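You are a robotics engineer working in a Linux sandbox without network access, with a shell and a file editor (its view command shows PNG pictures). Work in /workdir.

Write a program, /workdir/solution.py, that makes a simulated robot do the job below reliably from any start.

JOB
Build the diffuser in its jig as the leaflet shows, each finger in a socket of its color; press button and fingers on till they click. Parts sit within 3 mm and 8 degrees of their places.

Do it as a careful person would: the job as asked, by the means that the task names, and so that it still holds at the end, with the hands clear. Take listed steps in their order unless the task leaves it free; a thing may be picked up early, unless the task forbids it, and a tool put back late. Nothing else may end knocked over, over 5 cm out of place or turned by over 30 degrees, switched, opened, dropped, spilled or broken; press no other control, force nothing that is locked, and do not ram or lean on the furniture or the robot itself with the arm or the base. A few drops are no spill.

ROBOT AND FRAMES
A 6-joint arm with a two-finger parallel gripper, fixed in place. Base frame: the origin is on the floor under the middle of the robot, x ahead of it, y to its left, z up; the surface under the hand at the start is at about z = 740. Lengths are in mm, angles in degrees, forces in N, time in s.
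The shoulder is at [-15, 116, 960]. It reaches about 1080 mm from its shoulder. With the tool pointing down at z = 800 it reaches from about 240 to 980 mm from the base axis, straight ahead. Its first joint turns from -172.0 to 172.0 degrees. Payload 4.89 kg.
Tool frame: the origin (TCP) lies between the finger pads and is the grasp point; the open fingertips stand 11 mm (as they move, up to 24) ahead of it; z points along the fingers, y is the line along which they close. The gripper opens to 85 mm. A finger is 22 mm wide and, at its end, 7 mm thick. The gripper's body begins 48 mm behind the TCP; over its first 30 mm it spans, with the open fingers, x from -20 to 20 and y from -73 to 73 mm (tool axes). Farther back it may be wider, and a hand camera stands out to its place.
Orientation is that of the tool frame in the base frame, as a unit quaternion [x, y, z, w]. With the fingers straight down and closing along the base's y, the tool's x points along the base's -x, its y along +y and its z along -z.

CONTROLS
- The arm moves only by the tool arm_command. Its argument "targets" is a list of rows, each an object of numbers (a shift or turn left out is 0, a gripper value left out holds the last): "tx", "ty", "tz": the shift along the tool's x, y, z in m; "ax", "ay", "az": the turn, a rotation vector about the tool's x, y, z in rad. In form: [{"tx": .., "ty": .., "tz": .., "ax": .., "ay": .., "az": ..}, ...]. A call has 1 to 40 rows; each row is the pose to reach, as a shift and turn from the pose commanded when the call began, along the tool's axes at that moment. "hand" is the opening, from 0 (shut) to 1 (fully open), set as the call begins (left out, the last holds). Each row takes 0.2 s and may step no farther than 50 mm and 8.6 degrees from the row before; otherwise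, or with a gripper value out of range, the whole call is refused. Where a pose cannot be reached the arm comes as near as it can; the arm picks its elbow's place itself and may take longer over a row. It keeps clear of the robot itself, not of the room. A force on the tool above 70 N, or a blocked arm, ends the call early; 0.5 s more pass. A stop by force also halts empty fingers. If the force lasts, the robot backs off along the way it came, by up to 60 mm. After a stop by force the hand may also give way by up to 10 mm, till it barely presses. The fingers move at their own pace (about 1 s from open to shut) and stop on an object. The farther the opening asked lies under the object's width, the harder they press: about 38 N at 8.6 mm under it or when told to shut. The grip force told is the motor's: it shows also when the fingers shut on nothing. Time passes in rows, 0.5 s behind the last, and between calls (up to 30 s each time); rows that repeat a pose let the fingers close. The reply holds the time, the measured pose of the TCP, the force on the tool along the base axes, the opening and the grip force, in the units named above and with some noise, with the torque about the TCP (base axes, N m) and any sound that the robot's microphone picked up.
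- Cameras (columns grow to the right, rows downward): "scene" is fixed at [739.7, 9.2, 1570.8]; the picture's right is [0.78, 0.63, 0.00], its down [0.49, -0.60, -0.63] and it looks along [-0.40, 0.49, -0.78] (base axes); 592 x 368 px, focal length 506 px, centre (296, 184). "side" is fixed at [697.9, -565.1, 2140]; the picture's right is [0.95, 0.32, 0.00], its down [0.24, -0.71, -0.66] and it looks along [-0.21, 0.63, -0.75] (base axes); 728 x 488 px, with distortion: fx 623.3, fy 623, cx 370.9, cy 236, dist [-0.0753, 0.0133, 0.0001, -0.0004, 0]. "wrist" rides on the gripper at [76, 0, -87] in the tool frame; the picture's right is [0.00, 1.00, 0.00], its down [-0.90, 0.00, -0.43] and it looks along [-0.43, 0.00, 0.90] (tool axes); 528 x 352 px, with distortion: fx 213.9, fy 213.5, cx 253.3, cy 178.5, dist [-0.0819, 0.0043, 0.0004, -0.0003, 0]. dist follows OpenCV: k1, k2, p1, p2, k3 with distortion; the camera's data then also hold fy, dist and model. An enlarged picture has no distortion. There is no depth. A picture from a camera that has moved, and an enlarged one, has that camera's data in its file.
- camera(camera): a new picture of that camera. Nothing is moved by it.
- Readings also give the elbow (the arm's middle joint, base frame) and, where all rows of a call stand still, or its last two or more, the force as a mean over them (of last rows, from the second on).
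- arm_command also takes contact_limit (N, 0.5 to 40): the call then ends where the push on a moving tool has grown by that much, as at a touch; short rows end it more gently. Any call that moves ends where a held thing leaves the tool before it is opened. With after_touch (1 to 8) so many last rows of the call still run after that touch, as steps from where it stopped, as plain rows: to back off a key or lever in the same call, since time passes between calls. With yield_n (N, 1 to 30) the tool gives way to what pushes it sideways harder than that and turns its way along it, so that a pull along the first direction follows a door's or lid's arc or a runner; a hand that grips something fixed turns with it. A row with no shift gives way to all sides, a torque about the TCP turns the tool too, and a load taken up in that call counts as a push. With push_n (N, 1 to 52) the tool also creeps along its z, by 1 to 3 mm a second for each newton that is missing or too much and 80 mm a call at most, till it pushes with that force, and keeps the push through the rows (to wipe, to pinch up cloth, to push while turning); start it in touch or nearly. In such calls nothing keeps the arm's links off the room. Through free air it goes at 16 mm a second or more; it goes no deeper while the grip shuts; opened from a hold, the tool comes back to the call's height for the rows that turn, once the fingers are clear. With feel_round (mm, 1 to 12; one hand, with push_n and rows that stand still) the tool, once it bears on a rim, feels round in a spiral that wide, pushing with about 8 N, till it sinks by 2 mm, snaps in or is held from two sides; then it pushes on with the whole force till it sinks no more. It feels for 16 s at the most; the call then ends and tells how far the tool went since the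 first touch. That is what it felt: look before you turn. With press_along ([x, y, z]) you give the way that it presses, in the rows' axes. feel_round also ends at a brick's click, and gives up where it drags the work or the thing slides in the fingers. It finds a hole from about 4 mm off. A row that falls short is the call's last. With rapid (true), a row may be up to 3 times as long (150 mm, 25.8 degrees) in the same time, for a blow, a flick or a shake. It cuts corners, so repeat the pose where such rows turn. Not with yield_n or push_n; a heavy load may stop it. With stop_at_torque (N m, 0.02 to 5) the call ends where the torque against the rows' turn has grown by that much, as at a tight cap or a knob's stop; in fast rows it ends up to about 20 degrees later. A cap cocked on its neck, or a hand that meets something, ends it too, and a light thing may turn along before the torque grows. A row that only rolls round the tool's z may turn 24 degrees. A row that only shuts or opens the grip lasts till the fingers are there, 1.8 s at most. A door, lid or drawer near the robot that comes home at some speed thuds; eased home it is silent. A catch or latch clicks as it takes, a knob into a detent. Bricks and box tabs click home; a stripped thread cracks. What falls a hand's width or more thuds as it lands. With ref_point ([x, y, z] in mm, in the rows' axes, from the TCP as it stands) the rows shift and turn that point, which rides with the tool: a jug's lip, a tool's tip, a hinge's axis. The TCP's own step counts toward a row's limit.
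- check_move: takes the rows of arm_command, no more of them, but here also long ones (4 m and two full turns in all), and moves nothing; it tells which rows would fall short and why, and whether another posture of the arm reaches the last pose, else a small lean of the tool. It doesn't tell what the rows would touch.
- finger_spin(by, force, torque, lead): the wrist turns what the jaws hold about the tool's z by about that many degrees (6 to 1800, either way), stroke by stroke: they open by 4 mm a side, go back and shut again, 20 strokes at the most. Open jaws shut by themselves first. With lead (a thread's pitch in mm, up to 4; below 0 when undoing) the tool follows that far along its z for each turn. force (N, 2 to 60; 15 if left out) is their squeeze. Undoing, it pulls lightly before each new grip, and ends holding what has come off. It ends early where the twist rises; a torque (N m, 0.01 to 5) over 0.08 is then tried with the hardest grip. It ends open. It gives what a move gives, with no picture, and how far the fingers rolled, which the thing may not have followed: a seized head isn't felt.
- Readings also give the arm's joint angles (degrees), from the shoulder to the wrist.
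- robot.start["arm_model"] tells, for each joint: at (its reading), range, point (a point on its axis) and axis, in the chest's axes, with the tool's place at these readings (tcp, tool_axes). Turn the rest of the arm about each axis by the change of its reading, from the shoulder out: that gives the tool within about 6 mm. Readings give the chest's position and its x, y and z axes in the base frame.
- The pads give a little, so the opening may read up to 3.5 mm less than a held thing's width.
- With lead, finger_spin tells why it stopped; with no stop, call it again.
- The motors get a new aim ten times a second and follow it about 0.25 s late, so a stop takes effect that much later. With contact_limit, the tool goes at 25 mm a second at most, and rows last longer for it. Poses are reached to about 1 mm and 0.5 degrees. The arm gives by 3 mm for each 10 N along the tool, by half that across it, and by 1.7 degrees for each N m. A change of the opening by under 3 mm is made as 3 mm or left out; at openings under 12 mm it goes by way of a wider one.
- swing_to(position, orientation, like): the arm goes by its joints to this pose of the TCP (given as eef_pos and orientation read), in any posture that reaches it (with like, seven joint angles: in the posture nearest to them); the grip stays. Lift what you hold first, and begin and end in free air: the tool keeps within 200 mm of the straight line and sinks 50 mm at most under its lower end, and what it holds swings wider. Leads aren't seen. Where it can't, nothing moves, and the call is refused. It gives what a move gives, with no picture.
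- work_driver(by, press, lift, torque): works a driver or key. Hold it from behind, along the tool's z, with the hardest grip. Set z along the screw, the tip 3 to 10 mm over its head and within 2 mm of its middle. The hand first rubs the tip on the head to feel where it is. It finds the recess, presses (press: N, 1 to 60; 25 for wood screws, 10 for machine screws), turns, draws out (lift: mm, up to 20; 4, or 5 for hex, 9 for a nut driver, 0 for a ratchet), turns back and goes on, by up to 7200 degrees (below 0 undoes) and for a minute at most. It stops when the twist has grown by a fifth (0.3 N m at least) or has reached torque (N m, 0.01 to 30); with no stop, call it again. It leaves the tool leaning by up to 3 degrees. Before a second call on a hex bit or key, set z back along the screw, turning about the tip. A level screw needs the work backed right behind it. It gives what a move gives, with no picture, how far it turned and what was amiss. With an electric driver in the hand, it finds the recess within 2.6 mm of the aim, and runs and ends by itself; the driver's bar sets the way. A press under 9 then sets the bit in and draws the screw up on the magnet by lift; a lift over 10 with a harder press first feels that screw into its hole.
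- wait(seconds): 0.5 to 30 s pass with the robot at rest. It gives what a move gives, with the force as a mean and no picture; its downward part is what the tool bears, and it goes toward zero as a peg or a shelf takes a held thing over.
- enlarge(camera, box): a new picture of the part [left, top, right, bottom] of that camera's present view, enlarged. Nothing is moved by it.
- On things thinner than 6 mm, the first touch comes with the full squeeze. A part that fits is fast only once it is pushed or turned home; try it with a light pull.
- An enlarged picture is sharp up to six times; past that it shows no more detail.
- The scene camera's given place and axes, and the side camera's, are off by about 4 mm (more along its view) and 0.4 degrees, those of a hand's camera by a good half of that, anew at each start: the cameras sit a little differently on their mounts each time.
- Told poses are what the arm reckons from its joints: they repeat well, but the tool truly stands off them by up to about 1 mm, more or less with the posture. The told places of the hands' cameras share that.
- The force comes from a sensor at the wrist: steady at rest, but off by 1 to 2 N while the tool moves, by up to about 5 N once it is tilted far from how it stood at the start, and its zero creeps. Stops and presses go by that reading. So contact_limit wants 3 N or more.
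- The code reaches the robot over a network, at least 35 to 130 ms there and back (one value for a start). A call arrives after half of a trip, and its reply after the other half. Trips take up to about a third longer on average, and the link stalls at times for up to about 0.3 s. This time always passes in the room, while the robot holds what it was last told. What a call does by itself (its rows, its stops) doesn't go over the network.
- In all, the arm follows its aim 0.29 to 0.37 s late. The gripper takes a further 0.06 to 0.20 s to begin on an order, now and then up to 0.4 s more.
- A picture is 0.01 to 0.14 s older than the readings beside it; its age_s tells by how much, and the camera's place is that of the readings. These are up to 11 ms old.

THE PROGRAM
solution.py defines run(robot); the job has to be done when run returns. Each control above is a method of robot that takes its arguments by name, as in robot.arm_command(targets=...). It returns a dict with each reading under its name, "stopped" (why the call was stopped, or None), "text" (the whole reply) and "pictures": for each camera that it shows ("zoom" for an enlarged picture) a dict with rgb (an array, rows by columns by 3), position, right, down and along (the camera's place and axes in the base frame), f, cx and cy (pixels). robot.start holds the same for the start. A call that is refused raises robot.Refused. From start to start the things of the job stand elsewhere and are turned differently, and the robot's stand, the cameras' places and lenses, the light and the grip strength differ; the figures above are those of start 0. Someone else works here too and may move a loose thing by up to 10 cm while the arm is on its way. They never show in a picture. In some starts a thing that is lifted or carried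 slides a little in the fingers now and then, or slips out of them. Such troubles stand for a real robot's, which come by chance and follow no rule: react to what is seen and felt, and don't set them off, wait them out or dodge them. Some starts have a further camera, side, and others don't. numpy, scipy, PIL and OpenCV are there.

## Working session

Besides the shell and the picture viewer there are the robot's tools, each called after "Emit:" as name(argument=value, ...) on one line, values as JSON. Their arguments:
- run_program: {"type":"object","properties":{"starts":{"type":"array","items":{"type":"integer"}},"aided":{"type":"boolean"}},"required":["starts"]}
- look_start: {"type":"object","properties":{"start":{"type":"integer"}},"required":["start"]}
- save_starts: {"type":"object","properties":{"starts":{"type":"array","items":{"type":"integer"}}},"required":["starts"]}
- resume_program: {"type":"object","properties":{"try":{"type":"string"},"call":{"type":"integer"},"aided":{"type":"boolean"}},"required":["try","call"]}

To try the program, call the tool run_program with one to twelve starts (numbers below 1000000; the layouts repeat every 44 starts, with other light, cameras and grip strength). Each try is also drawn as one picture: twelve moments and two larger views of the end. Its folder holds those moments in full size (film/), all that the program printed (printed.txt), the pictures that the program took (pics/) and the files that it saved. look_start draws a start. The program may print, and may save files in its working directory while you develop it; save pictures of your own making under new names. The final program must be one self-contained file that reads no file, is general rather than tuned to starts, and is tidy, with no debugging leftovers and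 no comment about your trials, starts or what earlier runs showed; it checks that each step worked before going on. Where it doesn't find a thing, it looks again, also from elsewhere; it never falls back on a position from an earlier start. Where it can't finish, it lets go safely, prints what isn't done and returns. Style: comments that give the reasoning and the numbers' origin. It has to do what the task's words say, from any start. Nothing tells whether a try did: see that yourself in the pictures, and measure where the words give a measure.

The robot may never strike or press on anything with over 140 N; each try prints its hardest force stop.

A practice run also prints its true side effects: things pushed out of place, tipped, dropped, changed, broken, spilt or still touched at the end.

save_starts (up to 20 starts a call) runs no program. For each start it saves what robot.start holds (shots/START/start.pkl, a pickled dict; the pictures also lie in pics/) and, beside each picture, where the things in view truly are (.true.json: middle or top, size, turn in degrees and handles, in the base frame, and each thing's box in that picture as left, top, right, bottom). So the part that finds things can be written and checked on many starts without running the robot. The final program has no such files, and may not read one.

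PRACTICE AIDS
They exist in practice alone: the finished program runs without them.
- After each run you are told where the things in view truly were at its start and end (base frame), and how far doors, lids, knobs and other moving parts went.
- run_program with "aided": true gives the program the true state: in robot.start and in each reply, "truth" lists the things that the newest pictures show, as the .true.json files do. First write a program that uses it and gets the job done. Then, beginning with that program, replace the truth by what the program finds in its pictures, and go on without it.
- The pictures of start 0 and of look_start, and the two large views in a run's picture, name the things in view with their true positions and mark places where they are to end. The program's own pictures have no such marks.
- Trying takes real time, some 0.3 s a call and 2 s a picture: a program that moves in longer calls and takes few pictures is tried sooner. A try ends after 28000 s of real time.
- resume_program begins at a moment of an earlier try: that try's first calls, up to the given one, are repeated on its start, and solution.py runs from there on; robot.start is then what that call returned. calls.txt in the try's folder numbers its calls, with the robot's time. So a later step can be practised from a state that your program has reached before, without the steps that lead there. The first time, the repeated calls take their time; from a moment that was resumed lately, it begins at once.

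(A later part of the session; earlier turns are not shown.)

```bash
cd /workdir/dev; cat src/30_arm.py src/40_bench.py
```

```text
# ------------------------------------------------------------ hand and arm

FULL_OPENING, PAD_HALF = 85.0, 11.0
CAMERA_AT = np.array([75.7, 0.0, -87.0])
TIP_LINE = 0.06     # the fingertips show from 3.5 degrees under the camera's axis on


@dataclass(frozen=True, eq=False)
class Pose:
    """A tool pose with the closing line level.

    yaw is the heading of the camera's side; it is not wrapped, so that a move
    never turns through the last joint's stop. tilt swings the fingers toward
    that heading, which lifts the camera.
    """
    p: np.ndarray
    yaw: float
    tilt: float = 0.0

    @cached_property
    def R(self):
        ahead = heading(self.yaw)
        return np.c_[ahead, np.cross(-UP, ahead), -UP] @ turn([0, self.tilt, 0])

    def shifted(self, shift):
        return Pose(self.p + shift, self.yaw, self.tilt)

    def at(self, point):
        return Pose(np.array(point, float), self.yaw, self.tilt)

    def place(self, points):
        return self.p + points @ self.R.T

    def own(self, points):
        return (points - self.p) @ self.R

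    def line_to(self, goal, step=45.0, angle=8.0):
        """Evenly spaced poses up to goal; the defaults stay under a row's 50 mm and 8.6 degrees."""
        swing = np.hypot(goal.yaw - self.yaw, goal.tilt - self.tilt)
        count = max(1, int(np.ceil(max(norm(goal.p - self.p) / step, swing / angle))))
        return [Pose(self.p + t * (goal.p - self.p), self.yaw + t * (goal.yaw - self.yaw),
                     self.tilt + t * (goal.tilt - self.tilt)) for t in np.arange(1, count + 1) / count]


def tip_lead(opening):
    """How far the fingertips stand ahead of the TCP; they swing on 57.5 mm links (checked by touch)."""
    return np.sqrt(57.5 ** 2 - (opening / 2 - 5.7) ** 2) - 33.4


def tip_drop(opening, tilt):
    """How far the pads' lowest corner lies under the TCP."""
    return tip_lead(opening) * np.cos(np.radians(tilt)) + PAD_HALF * abs(np.sin(np.radians(tilt)))


def box_points(low, high, spacing):
    ticks = [np.linspace(a, b, int(np.ceil((b - a) / spacing)) + 1) for a, b in zip(low, high)]
    return np.stack(np.meshgrid(*ticks), -1).reshape(-1, 3)


@lru_cache(maxsize=None)
def hand_points(opening):
    """Points over the hand's surface in tool coordinates: (the pads' ends, all the rest)."""
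    gap, tip = opening / 2, tip_lead(opening)
    pad = box_points([-PAD_HALF, gap, tip - 8], [PAD_HALF, gap + 7, tip], 4)
    # Sections of a finger as (z, half width, inner y, outer y), from pad to housing.
    sections = np.array([(tip - 8, 11, gap, gap + 14), (tip - 36, 12, gap, gap + 15),
                         (tip - 48, 20, gap, gap + 31), (-68, 20, 10, max(66, gap + 31)),
                         (-92, 20, 10, max(66, gap + 31))])
    links = []
    for z in np.arange(sections[0, 0], sections[-1, 0], -7):
        half, inner, outer = (np.interp(-z, -sections[:, 0], sections[:, k]) for k in (1, 2, 3))
        links += [(x, y, z) for x in (-half, 0, half) for y in (inner, (inner + outer) / 2, outer)]
    mirror = np.array([1, -1, 1])
    housing = lathe([(-64, 22)] + [(z, 39) for z in range(-85, -200, -22)])[::4]
    camera = CAMERA_AT + box_points([-14, -14, -27], [14, 14, 1], 14) @ turn([0, -25.5, 0]).T
    back_box = box_points([-58, -13, -122], [-36, 13, -72], 13)
    return np.r_[pad, pad * mirror], np.r_[links, links * mirror, housing, camera, back_box]


class Linkage:
    """Closed-form reach of the elbow-up arm, with its lengths taken from the arm model."""

    def __init__(self, start):
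        model = start["arm_model"]
        chest = np.array(start["chest position"], float)
        points, tcp = chest + np.array(model["point"]), chest + np.array(model["tcp"])
        self.base = points[0]
        out, side = heading(model["at"][0]), heading(model["at"][0] + 90)
        flat = [np.array([(p - self.base) @ out, p[2]]) for p in points]
        self.upper, self.fore = norm(flat[3] - flat[1]), norm(flat[4] - flat[3])
        self.offset = (points[6] - self.base) @ side
        self.tool = (tcp - points[5]) @ np.array(model["tool_axes"])[2]
        wrist = tcp - self.tool * np.array(model["tool_axes"])[2]
        self.link = norm(wrist - points[5])

    def homeward(self, point):
        """The yaw with the last joint in mid-range: the camera faces the robot."""
        return bearing(point - self.base) + 172

    def wrist(self, pose):
        """Middles of the three wrist housings, or None if the pose is out of easy reach."""
        x, _, z = pose.R.T
        last = pose.p - self.tool * z
        spoke = (last - self.base)[:2]
        if norm(spoke) < 1.3 * self.offset:
            return None
        swing = bearing(spoke) - np.degrees(np.arcsin(self.offset / norm(spoke)))
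        side = heading(swing + 90)
        link = np.cross(side, z)
        if norm(link) < 0.45:       # within 27 degrees of the wrist's singular pose
            return None
        link /= norm(link)
        middle = last + self.link * link
        span = np.hypot((middle - self.base) @ heading(swing), middle[2] - self.base[2])
        bend = (span ** 2 - self.upper ** 2 - self.fore ** 2) / (2 * self.upper * self.fore)
        roll = np.degrees(np.arctan2(np.cross(link, x) @ z, link @ x))
        # The elbow's range is 2 to 164 degrees and the last joint's +-175; keep inside.
        if not np.cos(np.radians(152)) < bend < np.cos(np.radians(11)) or abs(roll) > 169:
            return None
        return np.array([last, middle, middle - self.offset * side])


class Arm:
    """Sends poses as rows and keeps track of the commanded pose that rows count from."""

    def __init__(self, robot):
        self.robot = robot
        self.reading = robot.start
        self.linkage = Linkage(robot.start)
        self.opening = self.width
        self.clicked = False
        self.pose = Pose(self.p, self.linkage.homeward(self.p))
        self.resume_from_reading()

    @property
    def p(self):
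        return np.array(self.reading["eef_pos"], float)

    @property
    def width(self):
        return float(self.reading["gripper_width"])

    @property
    def force(self):
        return np.array(self.reading["contact_force"], float)

    @property
    def tool(self):
        """The pose as read; it lies up to 1 mm off the commanded one."""
        return Thing("tool", self.p, Rotation.from_quat(self.reading["orientation"]).as_matrix())

    def resume_from_reading(self):
        self.R = self.tool.R
        yaw = self.pose.yaw + wrap(bearing(self.R[:, 1]) + 90 - self.pose.yaw)
        self.pose = Pose(self.p, yaw, float(np.degrees(np.arctan2(self.R[:, 2] @ heading(yaw), -self.R[2, 2]))))

    def rows(self, poses):
        return [dict(zip(("tx", "ty", "tz", "ax", "ay", "az"),
                         map(float, np.r_[(pose.p - self.pose.p) @ self.R / 1000,
                                          Rotation.from_matrix(self.R.T @ pose.R).as_rotvec()])))
                for pose in poses]

    def send(self, poses, **options):
        """Runs the poses; False if the arm was stopped or fell short on the way."""
        for first in range(0, len(poses), 40):
            part = poses[first:first + 40]
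            self.reading = self.robot.arm_command(targets=self.rows(part), **options)
            heard = [line for line in self.reading["text"].splitlines() if line.startswith("heard")]
            self.clicked |= any("snap" in line or "click" in line for line in heard)
            # A load bends the arm off its aim; without one, such a gap means that it fell short.
            short = norm(self.p - part[-1].p) > 8 and norm(self.force) < 6 and first + 40 >= len(poses)
            if self.reading["stopped"] or short or "out of reach" in self.reading["text"]:
                self.stopped_on(part)
                return False
            self.pose, self.R = part[-1], part[-1].R
        return True

    def stopped_on(self, poses):
        """After a touch the commanded pose lies on the rows' line, else it is the measured one."""
        way = poses[-1].p - self.pose.p
        if "lies on" in self.reading["text"] and norm(way) > 0:
            self.pose = self.pose.shifted(way * ((self.p - self.pose.p) @ way) / (way @ way))
        else:
            self.resume_from_reading()

    def set_hand(self, opening):
        """Opens to so many mm, or shuts with 0. The call lasts till the fingers are there."""
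        if opening == 0 or abs(opening - self.width) > 1:
            self.send([self.pose], hand=opening / FULL_OPENING)
        self.opening = self.width

    def slide(self, point, step=12.0):
        """A short straight move that ends at rest."""
        goal = self.pose.at(point)
        return self.send(self.pose.line_to(goal, step) + [goal])

    def feel(self, point, limit, step=5.0):
        """Goes straight toward point; True if it met a push of limit N on the way."""
        return not self.send(self.pose.line_to(self.pose.at(point), step), contact_limit=limit)

    def centre_on(self, point):
        """Takes out the sideways part of the arm's standing error, as far as joint friction lets it."""
        for _ in range(3):
            error = level(point - self.p, 0)
            if norm(error) < 0.55:
                break
            self.slide(self.pose.p + 0.8 * error)


# --------------------------------------------------------------- the bench

# The station's frame lies under the jig: x to the right, y away from the robot.
JIG_FROM_RACK = np.array([-150.0, 50.0, 0.0])
LEGS, LEG_TOP = np.array([59 * heading(angle) for angle in (0, 90, 180, 270)]), 74.0
# What the hand keeps off, as corners of boxes: the rack, the neighbours' work (hair rollers
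# and their taller heater on the left, a folding brush on the right), and the jig's legs.
BRUSH = np.array([(315, -70, -99), (425, 5, 24)])
KEEP_OFF = [((109, -116, -99), (191, 16, RACK_TOP)), ((-900, -165, -99), (-243, 200, 68)),
            ((-900, -165, -99), (-415, 200, 140)), BRUSH,
            *((leg - (7, 7, 99), leg + (7, 7, LEG_TOP)) for leg in LEGS)]
# The leaflets stand behind the mat and lean back by 35 degrees. Until the foot of the
# diffuser's has been seen, and for the neighbours', the mat's edge plus 25 mm stands for it.
LEAFLET_FOOT, LEAFLET_LEAN, LEAFLET_TOP, LEAFLET_HALF = 149.0, np.radians(35), 275.0, 185.0
# Where parts are sought: between the neighbours, from the bench's edge to the leaflets.
PARTS_LEFT, PARTS_RIGHT, PARTS_FRONT = -240.0, 420.0, -430.0
TALLEST = 140.0


def sits_at(part, home, slack=1.0):
    """The task's measure, 3 mm and 8 degrees. The plate repeats every 120 degrees; all else is round.

    A picture from above tells height only by size, to about 3 mm, so that is allowed for.
    """
    turned = wrap(bearing(part.R[:, 0]) - bearing(home.R[:, 0]), 120) * (part.kind == "plate")
    return (norm((part.p - home.p) * [1, 1, 0.5]) < 3 * slack
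            and max(angle_between(part.axis, home.axis), abs(turned)) < 8 * slack)


class Bench:
    """What stands where, and how much room that leaves."""

    def __init__(self, rack):
        self.rack = rack
        self.table = float(rack.p[2])
        self.station = Thing("station", rack.place(JIG_FROM_RACK), rack.R)
        self.bowl = Thing("bowl", self.station.p, rack.R)
        self.loose, self.built = [], []
        self.mirages = []                   # things that looked like parts only from afar
        self.foot = (0.0, LEAFLET_FOOT)     # the leaflet's foot, as slope and offset of a line

    @property
    def holes(self):
        return self.rack.place(RACK_HOLES)

    def fitted(self, kind):
        return [part for part in self.built if part.kind == kind]

    def known(self, kind):
        return [part for part in self.loose if part.kind == kind]

    def missing(self, kind):
        """How many parts of a kind are still to be fitted."""
        return (3 if kind in FINGERS else 1) - len(self.fitted(kind))

    def next_kind(self):
        return next((kind for kind in ORDER if self.missing(kind)), None)

    def home(self, kind):
        """The place of a part on the post. The leaflet's top view has a pink socket toward the reader."""
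        return Thing(kind, self.bowl.p + SEAT[kind] * UP, self.station.R @ turn(-90 * UP))

    def socket(self, index):
        """The place of a finger that is home."""
        plate = self.fitted("plate")[0]
        return Thing(socket_colour(index), plate.place(socket_offset(index) + PLATE_FACE * UP), plate.R)

    def open_sockets(self, colour):
        sockets = [self.socket(index) for index in range(6) if socket_colour(index) == colour]
        return [socket for socket in sockets if all(norm(finger.p - socket.p) > 15 for finger in self.fitted(colour))]

    def socket_under(self, finger):
        """The open socket that a loose finger stands in, clicked or not; or None."""
        return next((socket for socket in self.open_sockets(finger.kind) if sits_at(finger, socket, 2)), None)

    def on_jig(self, point):
        return norm((point - self.bowl.p)[:2]) < RIM_RADIUS and point[2] > self.table + SEAT["baffle"]

    def floor_at(self, point):
        """The height of what a thing there rests on: face plate, rack or bench."""
        on_rack = (abs(self.rack.own(point)[:2]) < RACK_HALF).all()
        return self.table + (FACE_HOME if self.on_jig(point) else RACK_TOP * on_rack)

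    def rests_plainly(self, finger):
        """Is it all on the bench, or all on the rack? Only then one picture tells its pose."""
        floors = {self.floor_at(finger.place(height * UP)) for height in (-PEG, FINGER_TOP[finger.kind])}
        return len(floors) == 1 and not self.on_jig(finger.middle)

    def leaflet_foot(self, x):
        foot = np.polyval(self.foot, x)
        return np.where(abs(x) < LEAFLET_HALF, foot, np.clip(foot, LEAFLET_FOOT - 20, LEAFLET_FOOT))

    def room(self, points, ignore=None):
        """The least distance from points to anything but the bench top."""
        own = self.station.own(points)
        slope = (self.leaflet_foot(own[:, 0]) - own[:, 1]) * np.cos(LEAFLET_LEAN) + own[:, 2] * np.sin(LEAFLET_LEAN)
        gaps = [np.maximum(slope, own[:, 2] - LEAFLET_TOP).min()]
        near = own[:, 2] < max(TALLEST + 30, own[:, 2].min() + 30)
        own, points = own[near], points[near]
        gaps += [box_distance(np.maximum(low - own, own - high)).min() for low, high in KEEP_OFF]
        gaps += [distance_to(thing, points).min() for thing in [self.bowl] + self.built + self.loose
                 if thing is not ignore]
        return min(gaps)

    def find_leaflet(self, view):
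        """Its foot is the nearest thin dark line across the bare bench behind the mat."""
        x, y = np.meshgrid(np.arange(-150.0, 151, 4), np.arange(125.0, 250))
        feet = []
        for slope in np.arange(-0.3, 0.31, 0.01):
            green = view.sample(view.project(self.station.place(np.stack([x, y + slope * x, 0 * x], -1))))[..., 1]
            darkness = np.median(np.nan_to_num(1 - green[6:] / green[:-6]), axis=1)
            peaks = np.nonzero((darkness > 0.12) & (darkness >= ndimage.maximum_filter1d(darkness, 5)))[0]
            if len(peaks):
                feet.append((darkness[peaks[0]], slope, y[peaks[0] + 6, 0]))
        if feet:
            _, slope, offset = max(feet)
            self.foot = (slope, offset - 5)     # the printed frame, 4 mm in, may have been taken for it

    def behind_jig(self, eye, points):
        """Which points the jig, or what is built on it, hides from an eye. It is taken in slices."""
        slices = [(self.bowl.p, height, radius) for height, radius in
                  ((10, 42), (28, 42), (48, 44), (62, 55), (78, 63), (RIM_TOP, 63))]
        slices += [(leg, height, 9) for leg in self.station.place(LEGS) for height in (12, 30, 48, 66)]
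        slices += [(self.bowl.p, height, 49) for height in (105, 123)] * (len(self.built) > 3)
        start = points @ [1, 1j, 0]
        drift = (eye @ [1, 1j, 0] - start) / (eye[2] - points[..., 2])
        return np.any([abs(start + drift * (self.table + height - points[..., 2]) - centre @ [1, 1j, 0]) < radius
                       for centre, height, radius in slices], axis=0)

    def in_sight(self, view, points):
        """Which points of the search area a picture shows; the fingertips cut in under its middle."""
        local, own = (points - view.p) @ view.R, self.station.own(points)[..., :2]
        on_brush = ((own > BRUSH[0, :2] - 10) & (own < BRUSH[1, :2] + 10)).all(-1)      # it is teal, too
        # The leaflets show pink and teal pictures from about 20 mm above their foot on.
        x, y = np.moveaxis(own, -1, 0)
        in_area = (x > PARTS_LEFT) & (x < PARTS_RIGHT) & (y > PARTS_FRONT) & (y < self.leaflet_foot(x) + 14)
        return (view.shows(points) & (local[..., 1] < TIP_LINE * local[..., 2]) & in_area & ~on_brush
                & ~self.behind_jig(view.p, points))

    def spot(self, view, centre, half):
        """Rough poses of the loose parts in a picture, and of the fingers' colours that are left over."""
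        def top_view(height, explained):
            rgb, points = view.without(map(solid_points, explained)).from_above(level(centre, self.table + height), half, 1.0)
            rgb[~self.in_sight(view, points)] = np.nan
            return rgb, points

        found = spot_standing_fingers(view, self.holes[self.in_sight(view, self.holes)])
        if self.missing("plate"):
            found += spot_plates(*top_view(FINGER_RADIUS, []), self.table)
        low = top_view(FINGER_RADIUS, found)
        others = [part for colour in FINGERS for part in spot_fingers(*low, colour, self.table)]
        if self.missing("button"):
            others += spot_buttons(*low, self.table)
        if self.missing("baffle"):      # the rack's holes look like its bore
            others += [part for part in spot_baffles(*top_view(25, found), self.table)
                       if norm((self.holes - part.p)[:, :2]).min() > 12]
        # A loose plate that is only partly in the picture would pass for strays.
        strays = [] if self.missing("plate") else spot_strays(*top_view(FINGER_RADIUS, found + others), self.table, 70)
        for part in others + strays:
            part.p[2] += self.floor_at(part.middle) - self.table
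        return found + others, strays

    def update(self, view, centre, half):
        """Replaces what was known of the part of the bench that the picture shows."""
        found, strays = self.spot(view, centre, half)

        def outdated(part):
            points = solid_points(part)
            return (self.in_sight(view, points).all() and (abs(points - centre)[:, :2] < half).all()
                    or any(new.kind == part.kind and distance_to(new, part.middle) < 3 for new in found))

        self.loose = [part for part in self.loose if not outdated(part)]
        self.add(found)
        self.add_strays(strays)

    def add(self, parts):
        self.loose += [part for part in parts
                       if all(part.kind != ghost.kind or norm(part.middle - ghost.middle) > 8 for ghost in self.mirages)]

    def add_strays(self, strays):
        """Colour close to a known finger is a piece of that finger."""
        for stray in strays:
            if all(distance_to(part, stray.p) > 12 for part in self.known(stray.kind)):
                self.add([stray])

    def colours_on_jig(self, ring_colours=FINGERS):
        """The points of each fitted finger, and of the socket rings."""
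        rings = [self.socket(index) for index in range(6 * len(self.fitted("plate")))]
        return ([solid_points(part) for part in self.built if part.kind in FINGERS]
                + [ring.place(lathe([(0, SOCKET_RING)])) for ring in rings if ring.kind in ring_colours])

    def update_jig(self, view):
        """Measures bowl and plate anew, as they are loose in the jig, and notes what lies on the plate."""
        bare = view.without(self.colours_on_jig(()), 0)
        bowl = track([bare], self.bowl, STANDING)
        if bowl.match < 0.4:
            raise Setback("the bowl is not seen upright in its jig")
        self.bowl = Thing("bowl", level(bowl.p, self.table), self.bowl.R)
        self.loose = [part for part in self.loose if not self.on_jig(part.middle)]
        for before in self.fitted("plate"):
            seen = track([bare], before, (3, 3, 0.5, 0.1, 0.1, 6))
            if seen.match < 0.4:
                raise Setback("the face plate is not seen in the bowl")
            plate = Thing("plate", level(seen.p, before.p[2]), turn(bearing(seen.R[:, 0]) * UP))
            self.built[1:] = [plate] + [part.seen_from(before).carried_by(plate) for part in self.built[2:]]
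            self.spot_on_plate(view, plate.place(PLATE_FACE * UP))

    def spot_on_plate(self, view, face):
        def top_view(explained):
            rgb, points = view.without(explained).from_above(face + FINGER_RADIUS * UP, RIM_RADIUS, 1.0)
            rgb[norm((points - face)[..., :2]) > RIM_RADIUS - 2] = np.nan
            return rgb, points

        if self.missing("button"):
            buttons = spot_buttons(*top_view(self.colours_on_jig()), face[2])
            return self.add([part for part in buttons if norm(part.p - face) > 20])
        # A lying finger fills nine tenths of its stencil; a ring with a finger standing in it, two thirds.
        with_rings = top_view(self.colours_on_jig(()))
        lying = [part for colour in FINGERS for part in spot_fingers(*with_rings, colour, face[2], 0.76)]
        self.add(lying)
        self.add_strays([socket for colour in FINGERS for socket in self.open_sockets(colour) if socket_filled(view, socket)]
                        + spot_strays(*top_view(self.colours_on_jig() + [solid_points(part) for part in lying]), face[2], 40))

    def spot_on_post(self, view, kind):
        """A part that slipped out of the hand may have come down over the post by itself."""
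        guesses = [self.home(kind)]
        if kind == "plate":
            guesses = spot_plates(*view.from_above(guesses[0].place(PLATE_FACE * UP), 75, 1.0), guesses[0].p[2])
        return [part for part in (track([view], guess, ON_POST[kind]) for guess in guesses) if part.match > 0.6]
```

```bash
cd /workdir/dev; cat src/20_vision.py
```

```text
# ---------------------------------------------------------------- pictures

class View:
    """A picture with its camera; mount is the camera's shift and turn from its told pose."""

    def __init__(self, picture, mount=np.zeros(6), white=np.ones(3)):
        self.told_p = np.array(picture["position"], float)
        axes = np.array([picture["right"], picture["down"], picture["along"]], float).T
        self.told_R = Rotation.from_matrix(axes).as_matrix()
        self.focal = np.array([picture["f"], picture.get("fy") or picture["f"]], float)
        self.centre = np.array([picture["cx"], picture["cy"]], float)
        self.dist = picture.get("dist")
        self.rgb = (np.asarray(picture["rgb"]) / white).astype(np.float32)
        self.size = np.array(self.rgb.shape[1::-1])
        self.remount(mount)

    def remount(self, mount):
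        self.p = self.told_p + self.told_R @ mount[:3]
        self.R = self.told_R @ turn(mount[3:])

    def depth(self, points):
        return (points - self.p) @ self.R[:, 2]

    def project(self, points):
        local = (points - self.p) @ self.R
        x, y = np.moveaxis(local[..., :2] / np.maximum(local[..., 2:], 1e-3), -1, 0)
        if self.dist is not None:
            k1, k2, p1, p2, k3 = self.dist
            rr = np.minimum(x * x + y * y, 3.5)     # the lens model folds back farther out
            k = 1 + k1 * rr + k2 * rr ** 2 + k3 * rr ** 3
            x, y = (x * k + 2 * p1 * x * y + p2 * (rr + 2 * x * x),
                    y * k + 2 * p2 * x * y + p1 * (rr + 2 * y * y))
        return self.centre + self.focal * np.stack([x, y], -1)

    def shows(self, points, margin=0.0):
        pixel = self.project(points)
        return ((pixel > margin) & (pixel < self.size - margin)).all(-1)

    def sample(self, pixels):
        """Colours at a grid of pixel positions; NaN outside the picture."""
        x, y = np.moveaxis(np.clip(pixels - 0.5, -9, 9999).astype(np.float32), -1, 0)
        return cv2.remap(self.rgb, x.copy(), y.copy(), cv2.INTER_LINEAR, borderValue=(np.nan,) * 3)

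    def blank(self, points):
        """Takes what lies behind a convex body out of the picture."""
        hull = cv2.convexHull(np.rint(np.clip(self.project(points), -5e3, 5e3)).astype(np.int32))
        self.rgb[cv2.fillConvexPoly(np.zeros(self.rgb.shape[:2], np.uint8), hull, 1) > 0] = np.nan

    def without(self, bodies, rim=2.0):
        """A copy with these bodies (their points) and a rim round them taken out."""
        view = copy.deepcopy(self)
        for points in bodies:
            view.blank(swollen(points, rim))
        return view

    def from_above(self, centre, half, step):
        """The level plane through centre, to scale: its colours and its points."""
        ticks = np.arange(-half, half + step / 2, step)
        x, y = np.meshgrid(ticks, ticks)
        points = centre + np.stack([x, y, 0 * x], -1)
        return self.sample(self.project(points)), points


def swollen(points, rim):
    return np.concatenate([points + shift for shift in rim * np.r_[np.eye(3), -np.eye(3)]])


def tone(rgb, name):
    """How much of a part's colour a pixel has. Pink is told from the red box by its blue."""
    r, g, b = np.moveaxis(rgb, -1, 0)
    if name == "pink":
        return np.minimum(r - g, 3 * (b - g))
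    if name == "teal":
        return np.minimum(g - r, b - r)
    return -g if name == "dark" else g


def purity(rgb, name):
    """Tone apart from brightness: about 0.27 on a finger, under 0.05 on bench and mats."""
    return np.nan_to_num(tone(rgb, name) / (rgb.sum(-1) + 0.1))


def disc(radius):
    return cv2.getStructuringElement(cv2.MORPH_ELLIPSE, (2 * round(radius) + 1,) * 2)


def blobs(mask, points, smallest, largest):
    """The points of each connected patch whose area (mm2) lies within the limits."""
    labels, _ = ndimage.label(mask)
    cell = norm(points[0, 1] - points[0, 0]) ** 2
    found = []
    for number, window in enumerate(ndimage.find_objects(labels), 1):
        patch = points[window][labels[window] == number]
        if smallest <= len(patch) * cell <= largest:
            found.append(patch)
    return found


def dark_spots(rgb, points, across, ratio):
    """Mask of spots up to so many mm across that are darker than all round them."""
    step = norm(points[0, 1] - points[0, 0])
    green = cv2.GaussianBlur(np.nan_to_num(rgb[..., 1]), (0, 0), 0.7)
    ground = cv2.morphologyEx(green, cv2.MORPH_CLOSE, disc(across / 2 / step))
    return (green < ratio * ground) & np.isfinite(rgb[..., 1])


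# ------------------------------------------------------ fitting the models

def lathe(profile, at=(0.0, 0.0)):
    """Points on the circles of a round piece about the z axis."""
    angle = np.linspace(0, 2 * np.pi, 72, endpoint=False)
    return np.concatenate([np.c_[at[0] + r * np.cos(angle), at[1] + r * np.sin(angle), z + 0 * angle]
                           for z, r in profile])


def socket_offset(index):
    """Socket 0 is pink and lies on the plate's x axis; the colours alternate."""
    return SOCKET_CIRCLE * heading(60 * index)


def socket_colour(index):
    return ("pink", "teal")[index % 2]


# A model is a list of convex pieces, each with the tone that is higher inside
# its outline than outside ("any" where that depends on what lies behind).
MODELS = {
    "hole": [(lathe([(0, RACK_HOLE)]), "dark")],
    "bowl": [(lathe([(RIM_TOP, RIM_INSIDE)]), "dark"), (lathe([(RIM_TOP, RIM_RADIUS)]), "any")],
    "baffle": [(lathe([(25, 4.5)]), "dark"), (lathe([(25, 8)]), "any"), (lathe([(0, 24), (3, 24)]), "any")],
    "button": [(lathe(BUTTON_BODY), "dark")],
    "plate": [(lathe([(PLATE_FACE, SOCKET_RING)], socket_offset(k)), socket_colour(k)) for k in range(6)],
    **{c: [(lathe(FINGER_PEG[c]), c), (lathe(FINGER_BODY[c]), c)] for c in FINGERS},
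}


@dataclass(eq=False)
class Thing:
    """A part and its pose: p is the middle of its underside (a finger's shoulder), R's z its axis."""
    kind: str
    p: np.ndarray
    R: np.ndarray
    match: float = 0.0      # share of the model's outline that the picture confirmed

    @property
    def axis(self):
        return self.R[:, 2]

    @property
    def upright(self):
        return self.axis[2] > 0.94

    @property
    def middle(self):
        return self.place(MIDDLE[self.kind] * UP)

    def moved(self, change):
        """After a shift along and a turn about its own axes."""
        return Thing(self.kind, self.p + self.R @ change[:3], self.R @ turn(change[3:]))

    def place(self, points):
        return self.p + points @ self.R.T

    def own(self, points):
        """Points in its own coordinates."""
        return (points - self.p) @ self.R

    def carried_by(self, tool):
        """From the tool's coordinates to the room's."""
        return Thing(self.kind, tool.place(self.p), tool.R @ self.R, self.match)

    def seen_from(self, tool):
        """From the room's coordinates to the tool's."""
        return Thing(self.kind, tool.own(self.p), tool.R.T @ self.R, self.match)


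def outline(view, thing):
    """Points along the model's visible outline: (own coordinates, outward normals, tone) a piece."""
    pieces = MODELS[thing.kind]
    pixels = [view.project(thing.place(points)).astype(np.float32) for points, _ in pieces]
    hulls = [cv2.convexHull(pixel, returnPoints=False)[:, 0] for pixel in pixels]
    scale = view.focal[0] / view.depth(thing.p)
    for k, (points, name) in enumerate(pieces):
        loop = np.append(hulls[k], hulls[k][0])
        edges = np.diff(pixels[k][loop], axis=0)
        run = np.append(0, np.cumsum(norm(edges)))
        at = np.linspace(0, run[-1], int(np.clip(run[-1] / scale / 0.8, 24, 120)), endpoint=False)
        own = np.stack([np.interp(at, run, column) for column in points[loop].T], -1)
        edge = edges[np.searchsorted(run, at, "right") - 1]
        normals = np.c_[edge[:, 1], -edge[:, 0]] / norm(edge)[:, None]
        pixel = view.project(thing.place(own))
        normals *= np.sign(((pixel - pixel.mean(0)) * normals).sum(1))[:, None]
        keep = np.ones(len(own), bool)
        if thing.kind in FINGERS:           # peg and body each cover a stretch of the other
            other = pixels[1 - k][hulls[1 - k]]
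            keep = np.array([cv2.pointPolygonTest(other, tuple(u), True) < -0.4 * scale for u in pixel])
        if keep.any():
            yield own[keep], normals[keep], name


def find_edges(view, thing, span):
    """Seeks the picture's edge within span mm of each outline point.

    Gives the points, their normals, the edge pixels, px per mm, which are real edges,
    and which are in sight at all.
    """
    found = []
    offsets = np.arange(-span - 1, span + 1.01, 0.05)
    for own, normals, name in outline(view, thing):
        world = thing.place(own)
        scale = view.focal[0] / view.depth(world)
        line = view.project(world)[:, None] + (normals * scale[:, None])[:, None] * offsets[:, None]
        colours = view.sample(line)
        blur = max(0.2, 1.2 / scale.mean()) / 0.05
        slope = -ndimage.gaussian_filter1d(tone(colours, name), blur, axis=1, order=1)
        in_sight = np.isfinite(slope[:, len(offsets) // 2])
        slope = np.nan_to_num(abs(slope) if name == "any" else slope)
        peaks = (slope[:, 1:-1] >= slope[:, :-2]) & (slope[:, 1:-1] > slope[:, 2:])
        best = 1 + (slope[:, 1:-1] * peaks * np.exp(-0.5 * (offsets[1:-1] / span) ** 2)).argmax(1)
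        rows = np.arange(len(own))
        # An edge is a step of at least 3.5 % of the bench's white; grain stays under that.
        step = slope[rows, best] * blur * np.sqrt(2 * np.pi)
        found.append((own, normals, line[rows, best], scale, in_sight & (step > 0.035), in_sight))
    return [np.concatenate(column) for column in zip(*found)]


def track(views, guess, freedom, spans=(3.0, 1.5, 0.8, 0.6)):
    """Fits a thing's outline to the pictures' edges.

    freedom is how far the guess may be off: mm along, then degrees about, its own axes.
    """
    change, freedom = np.zeros(6), np.array(freedom, float)
    for span in spans:
        edges = [find_edges(view, guess.moved(change), span) for view in views]
        real, in_sight = (np.concatenate([e[k] for e in edges]) for k in (4, 5))

        def gaps(trial):
            thing = guess.moved(trial)
            return np.concatenate([((view.project(thing.place(own)) - seen) * normals).sum(1) / scale
                                   for view, (own, normals, seen, scale, _, _) in zip(views, edges)])

        def errors(trial):
            # Far edges belong to something else and count for less and less. Neighbouring
            # points err alike, so each is trusted to 0.5 mm only against the guess.
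            gap, soft = gaps(trial)[real], span / 3
            return np.append(np.sign(gap) * soft * np.sqrt(np.log1p((gap / soft) ** 2)) / 0.5,
                             trial / freedom)

        change = least_squares(errors, change, x_scale=np.minimum(freedom, 1), max_nfev=15).x
    thing = guess.moved(change)
    thing.match = float(np.sum(real & (abs(gaps(change)) < 0.4)) / max(in_sight.sum(), len(real) / 4))
    return thing


# Freedoms of a thing that stands, of a plate, of a finger that lies (its x is down), and of anything.
STANDING, FLAT = (9, 9, 0.1, 0.1, 0.1, 0.1), (9, 9, 0.1, 0.1, 0.1, 20)
LYING, FREE = (0.1, 9, 9, 30, 0.2, 0.1), (9, 9, 9, 30, 30, 5)
# On the post; the button's one outline cannot tell height and lean as well.
ON_POST = {"baffle": (3, 3, 9, 3, 3, 0.1), "plate": (3, 3, 9, 3, 3, 9), "button": (2, 2, 0.1, 0.1, 0.1, 0.1)}


def resting_freedom(part):
    return FLAT if part.kind == "plate" else STANDING if part.upright else LYING


def lying_finger(colour, shoulder, angle, floor):
    """A finger at rest on a floor, its tip toward angle."""
    dip = FINGER_DIP[colour]
    rise = FINGER_RADIUS * np.cos(np.radians(dip)) + FINGER_BODY[colour][1][0] * np.sin(np.radians(dip))
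    return Thing(colour, level(shoulder, floor + rise), turn(angle * UP) @ turn([0, 90 + dip, 0]))


def floor_under(finger):
    """The floor that a finger would lie flat on."""
    return finger.p[2] - lying_finger(finger.kind, finger.p, 0, 0.0).p[2]


def lies_flat(finger):
    return abs(angle_between(finger.axis, UP) - 90 - FINGER_DIP[finger.kind]) < 4


def finger_along(colour, middle, axis):
    R = turn(bearing(axis) * UP) @ turn([0, angle_between(axis, UP), 0])
    return Thing(colour, middle - MIDDLE[colour] * R[:, 2], R)


def end_for_end(finger):
    """The other way in which a lying finger's patch of colour can be read."""
    shoulder = finger.place(2 * MIDDLE[finger.kind] * UP)
    return lying_finger(finger.kind, shoulder, bearing(-finger.axis), floor_under(finger))


def fingers_from_silhouettes(views, rough):
    """Likely poses of a finger that may stand, lie or lean any way, from views of two sides."""
    colour, patches = rough.kind, []
    for view in views:
        mask = ndimage.binary_opening(purity(view.rgb, colour) > 0.12, disc(2))
        if not mask.any():
            return []
        labels, _ = ndimage.label(mask)
        pixels = np.argwhere(mask)[:, ::-1] + 0.5
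        # The patch with the most colour within a finger's length of where it is expected.
        reach = 25 * view.focal[0] / view.depth(rough.middle)
        weights = np.exp(-(norm(pixels - view.project(rough.middle)) / reach) ** 2)
        pixels = pixels[labels[mask] == np.bincount(labels[mask], weights).argmax()]
        patches.append(pixels[::len(pixels) // 200 + 1])
    middle = least_squares(lambda p: np.concatenate([view.project(p) - patch.mean(0) for view, patch in zip(views, patches)]),
                           rough.middle).x
    # The finger is a row of balls here. They should cover the patches, and lie on them.
    heights = np.linspace(-PEG + 3, FINGER_TOP[colour] - 3, 10)
    radii = np.interp(heights, *np.transpose(FINGER_PEG[colour] + FINGER_BODY[colour]))
    random = np.random.default_rng(0)
    axes, middles = random.normal(size=(600, 3)), middle + random.normal(0, 2, (600, 3))
    for spread in (0.3, 0.15, 0.08, 0.0):
        axes /= norm(axes)[:, None]
        balls = middles[:, None] + (heights - MIDDLE[colour])[:, None] * axes[:, None]
        scores = 0
        for view, patch in zip(views, patches):
            centres, scale = view.project(balls), view.focal[0] / view.depth(middle)
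            gaps = norm(centres[:, :, None] - patch) / scale
            colours = view.sample(centres)
            scores += (gaps < radii[:, None] + 0.5).any(1).mean(1)
            scores += np.where(np.isfinite(colours[..., 0]), purity(colours, colour) > 0.12, 0.7).mean(1)
        best = np.repeat(np.argsort(-scores)[:20], 30)
        axes = axes[best] + random.normal(0, spread, (600, 3))
        middles = middles[best] + random.normal(0, 12 * spread, (600, 3))
    return [finger_along(colour, middles[k], way * axes[k]) for k in (0, 150, 300) for way in (1, -1)]
```

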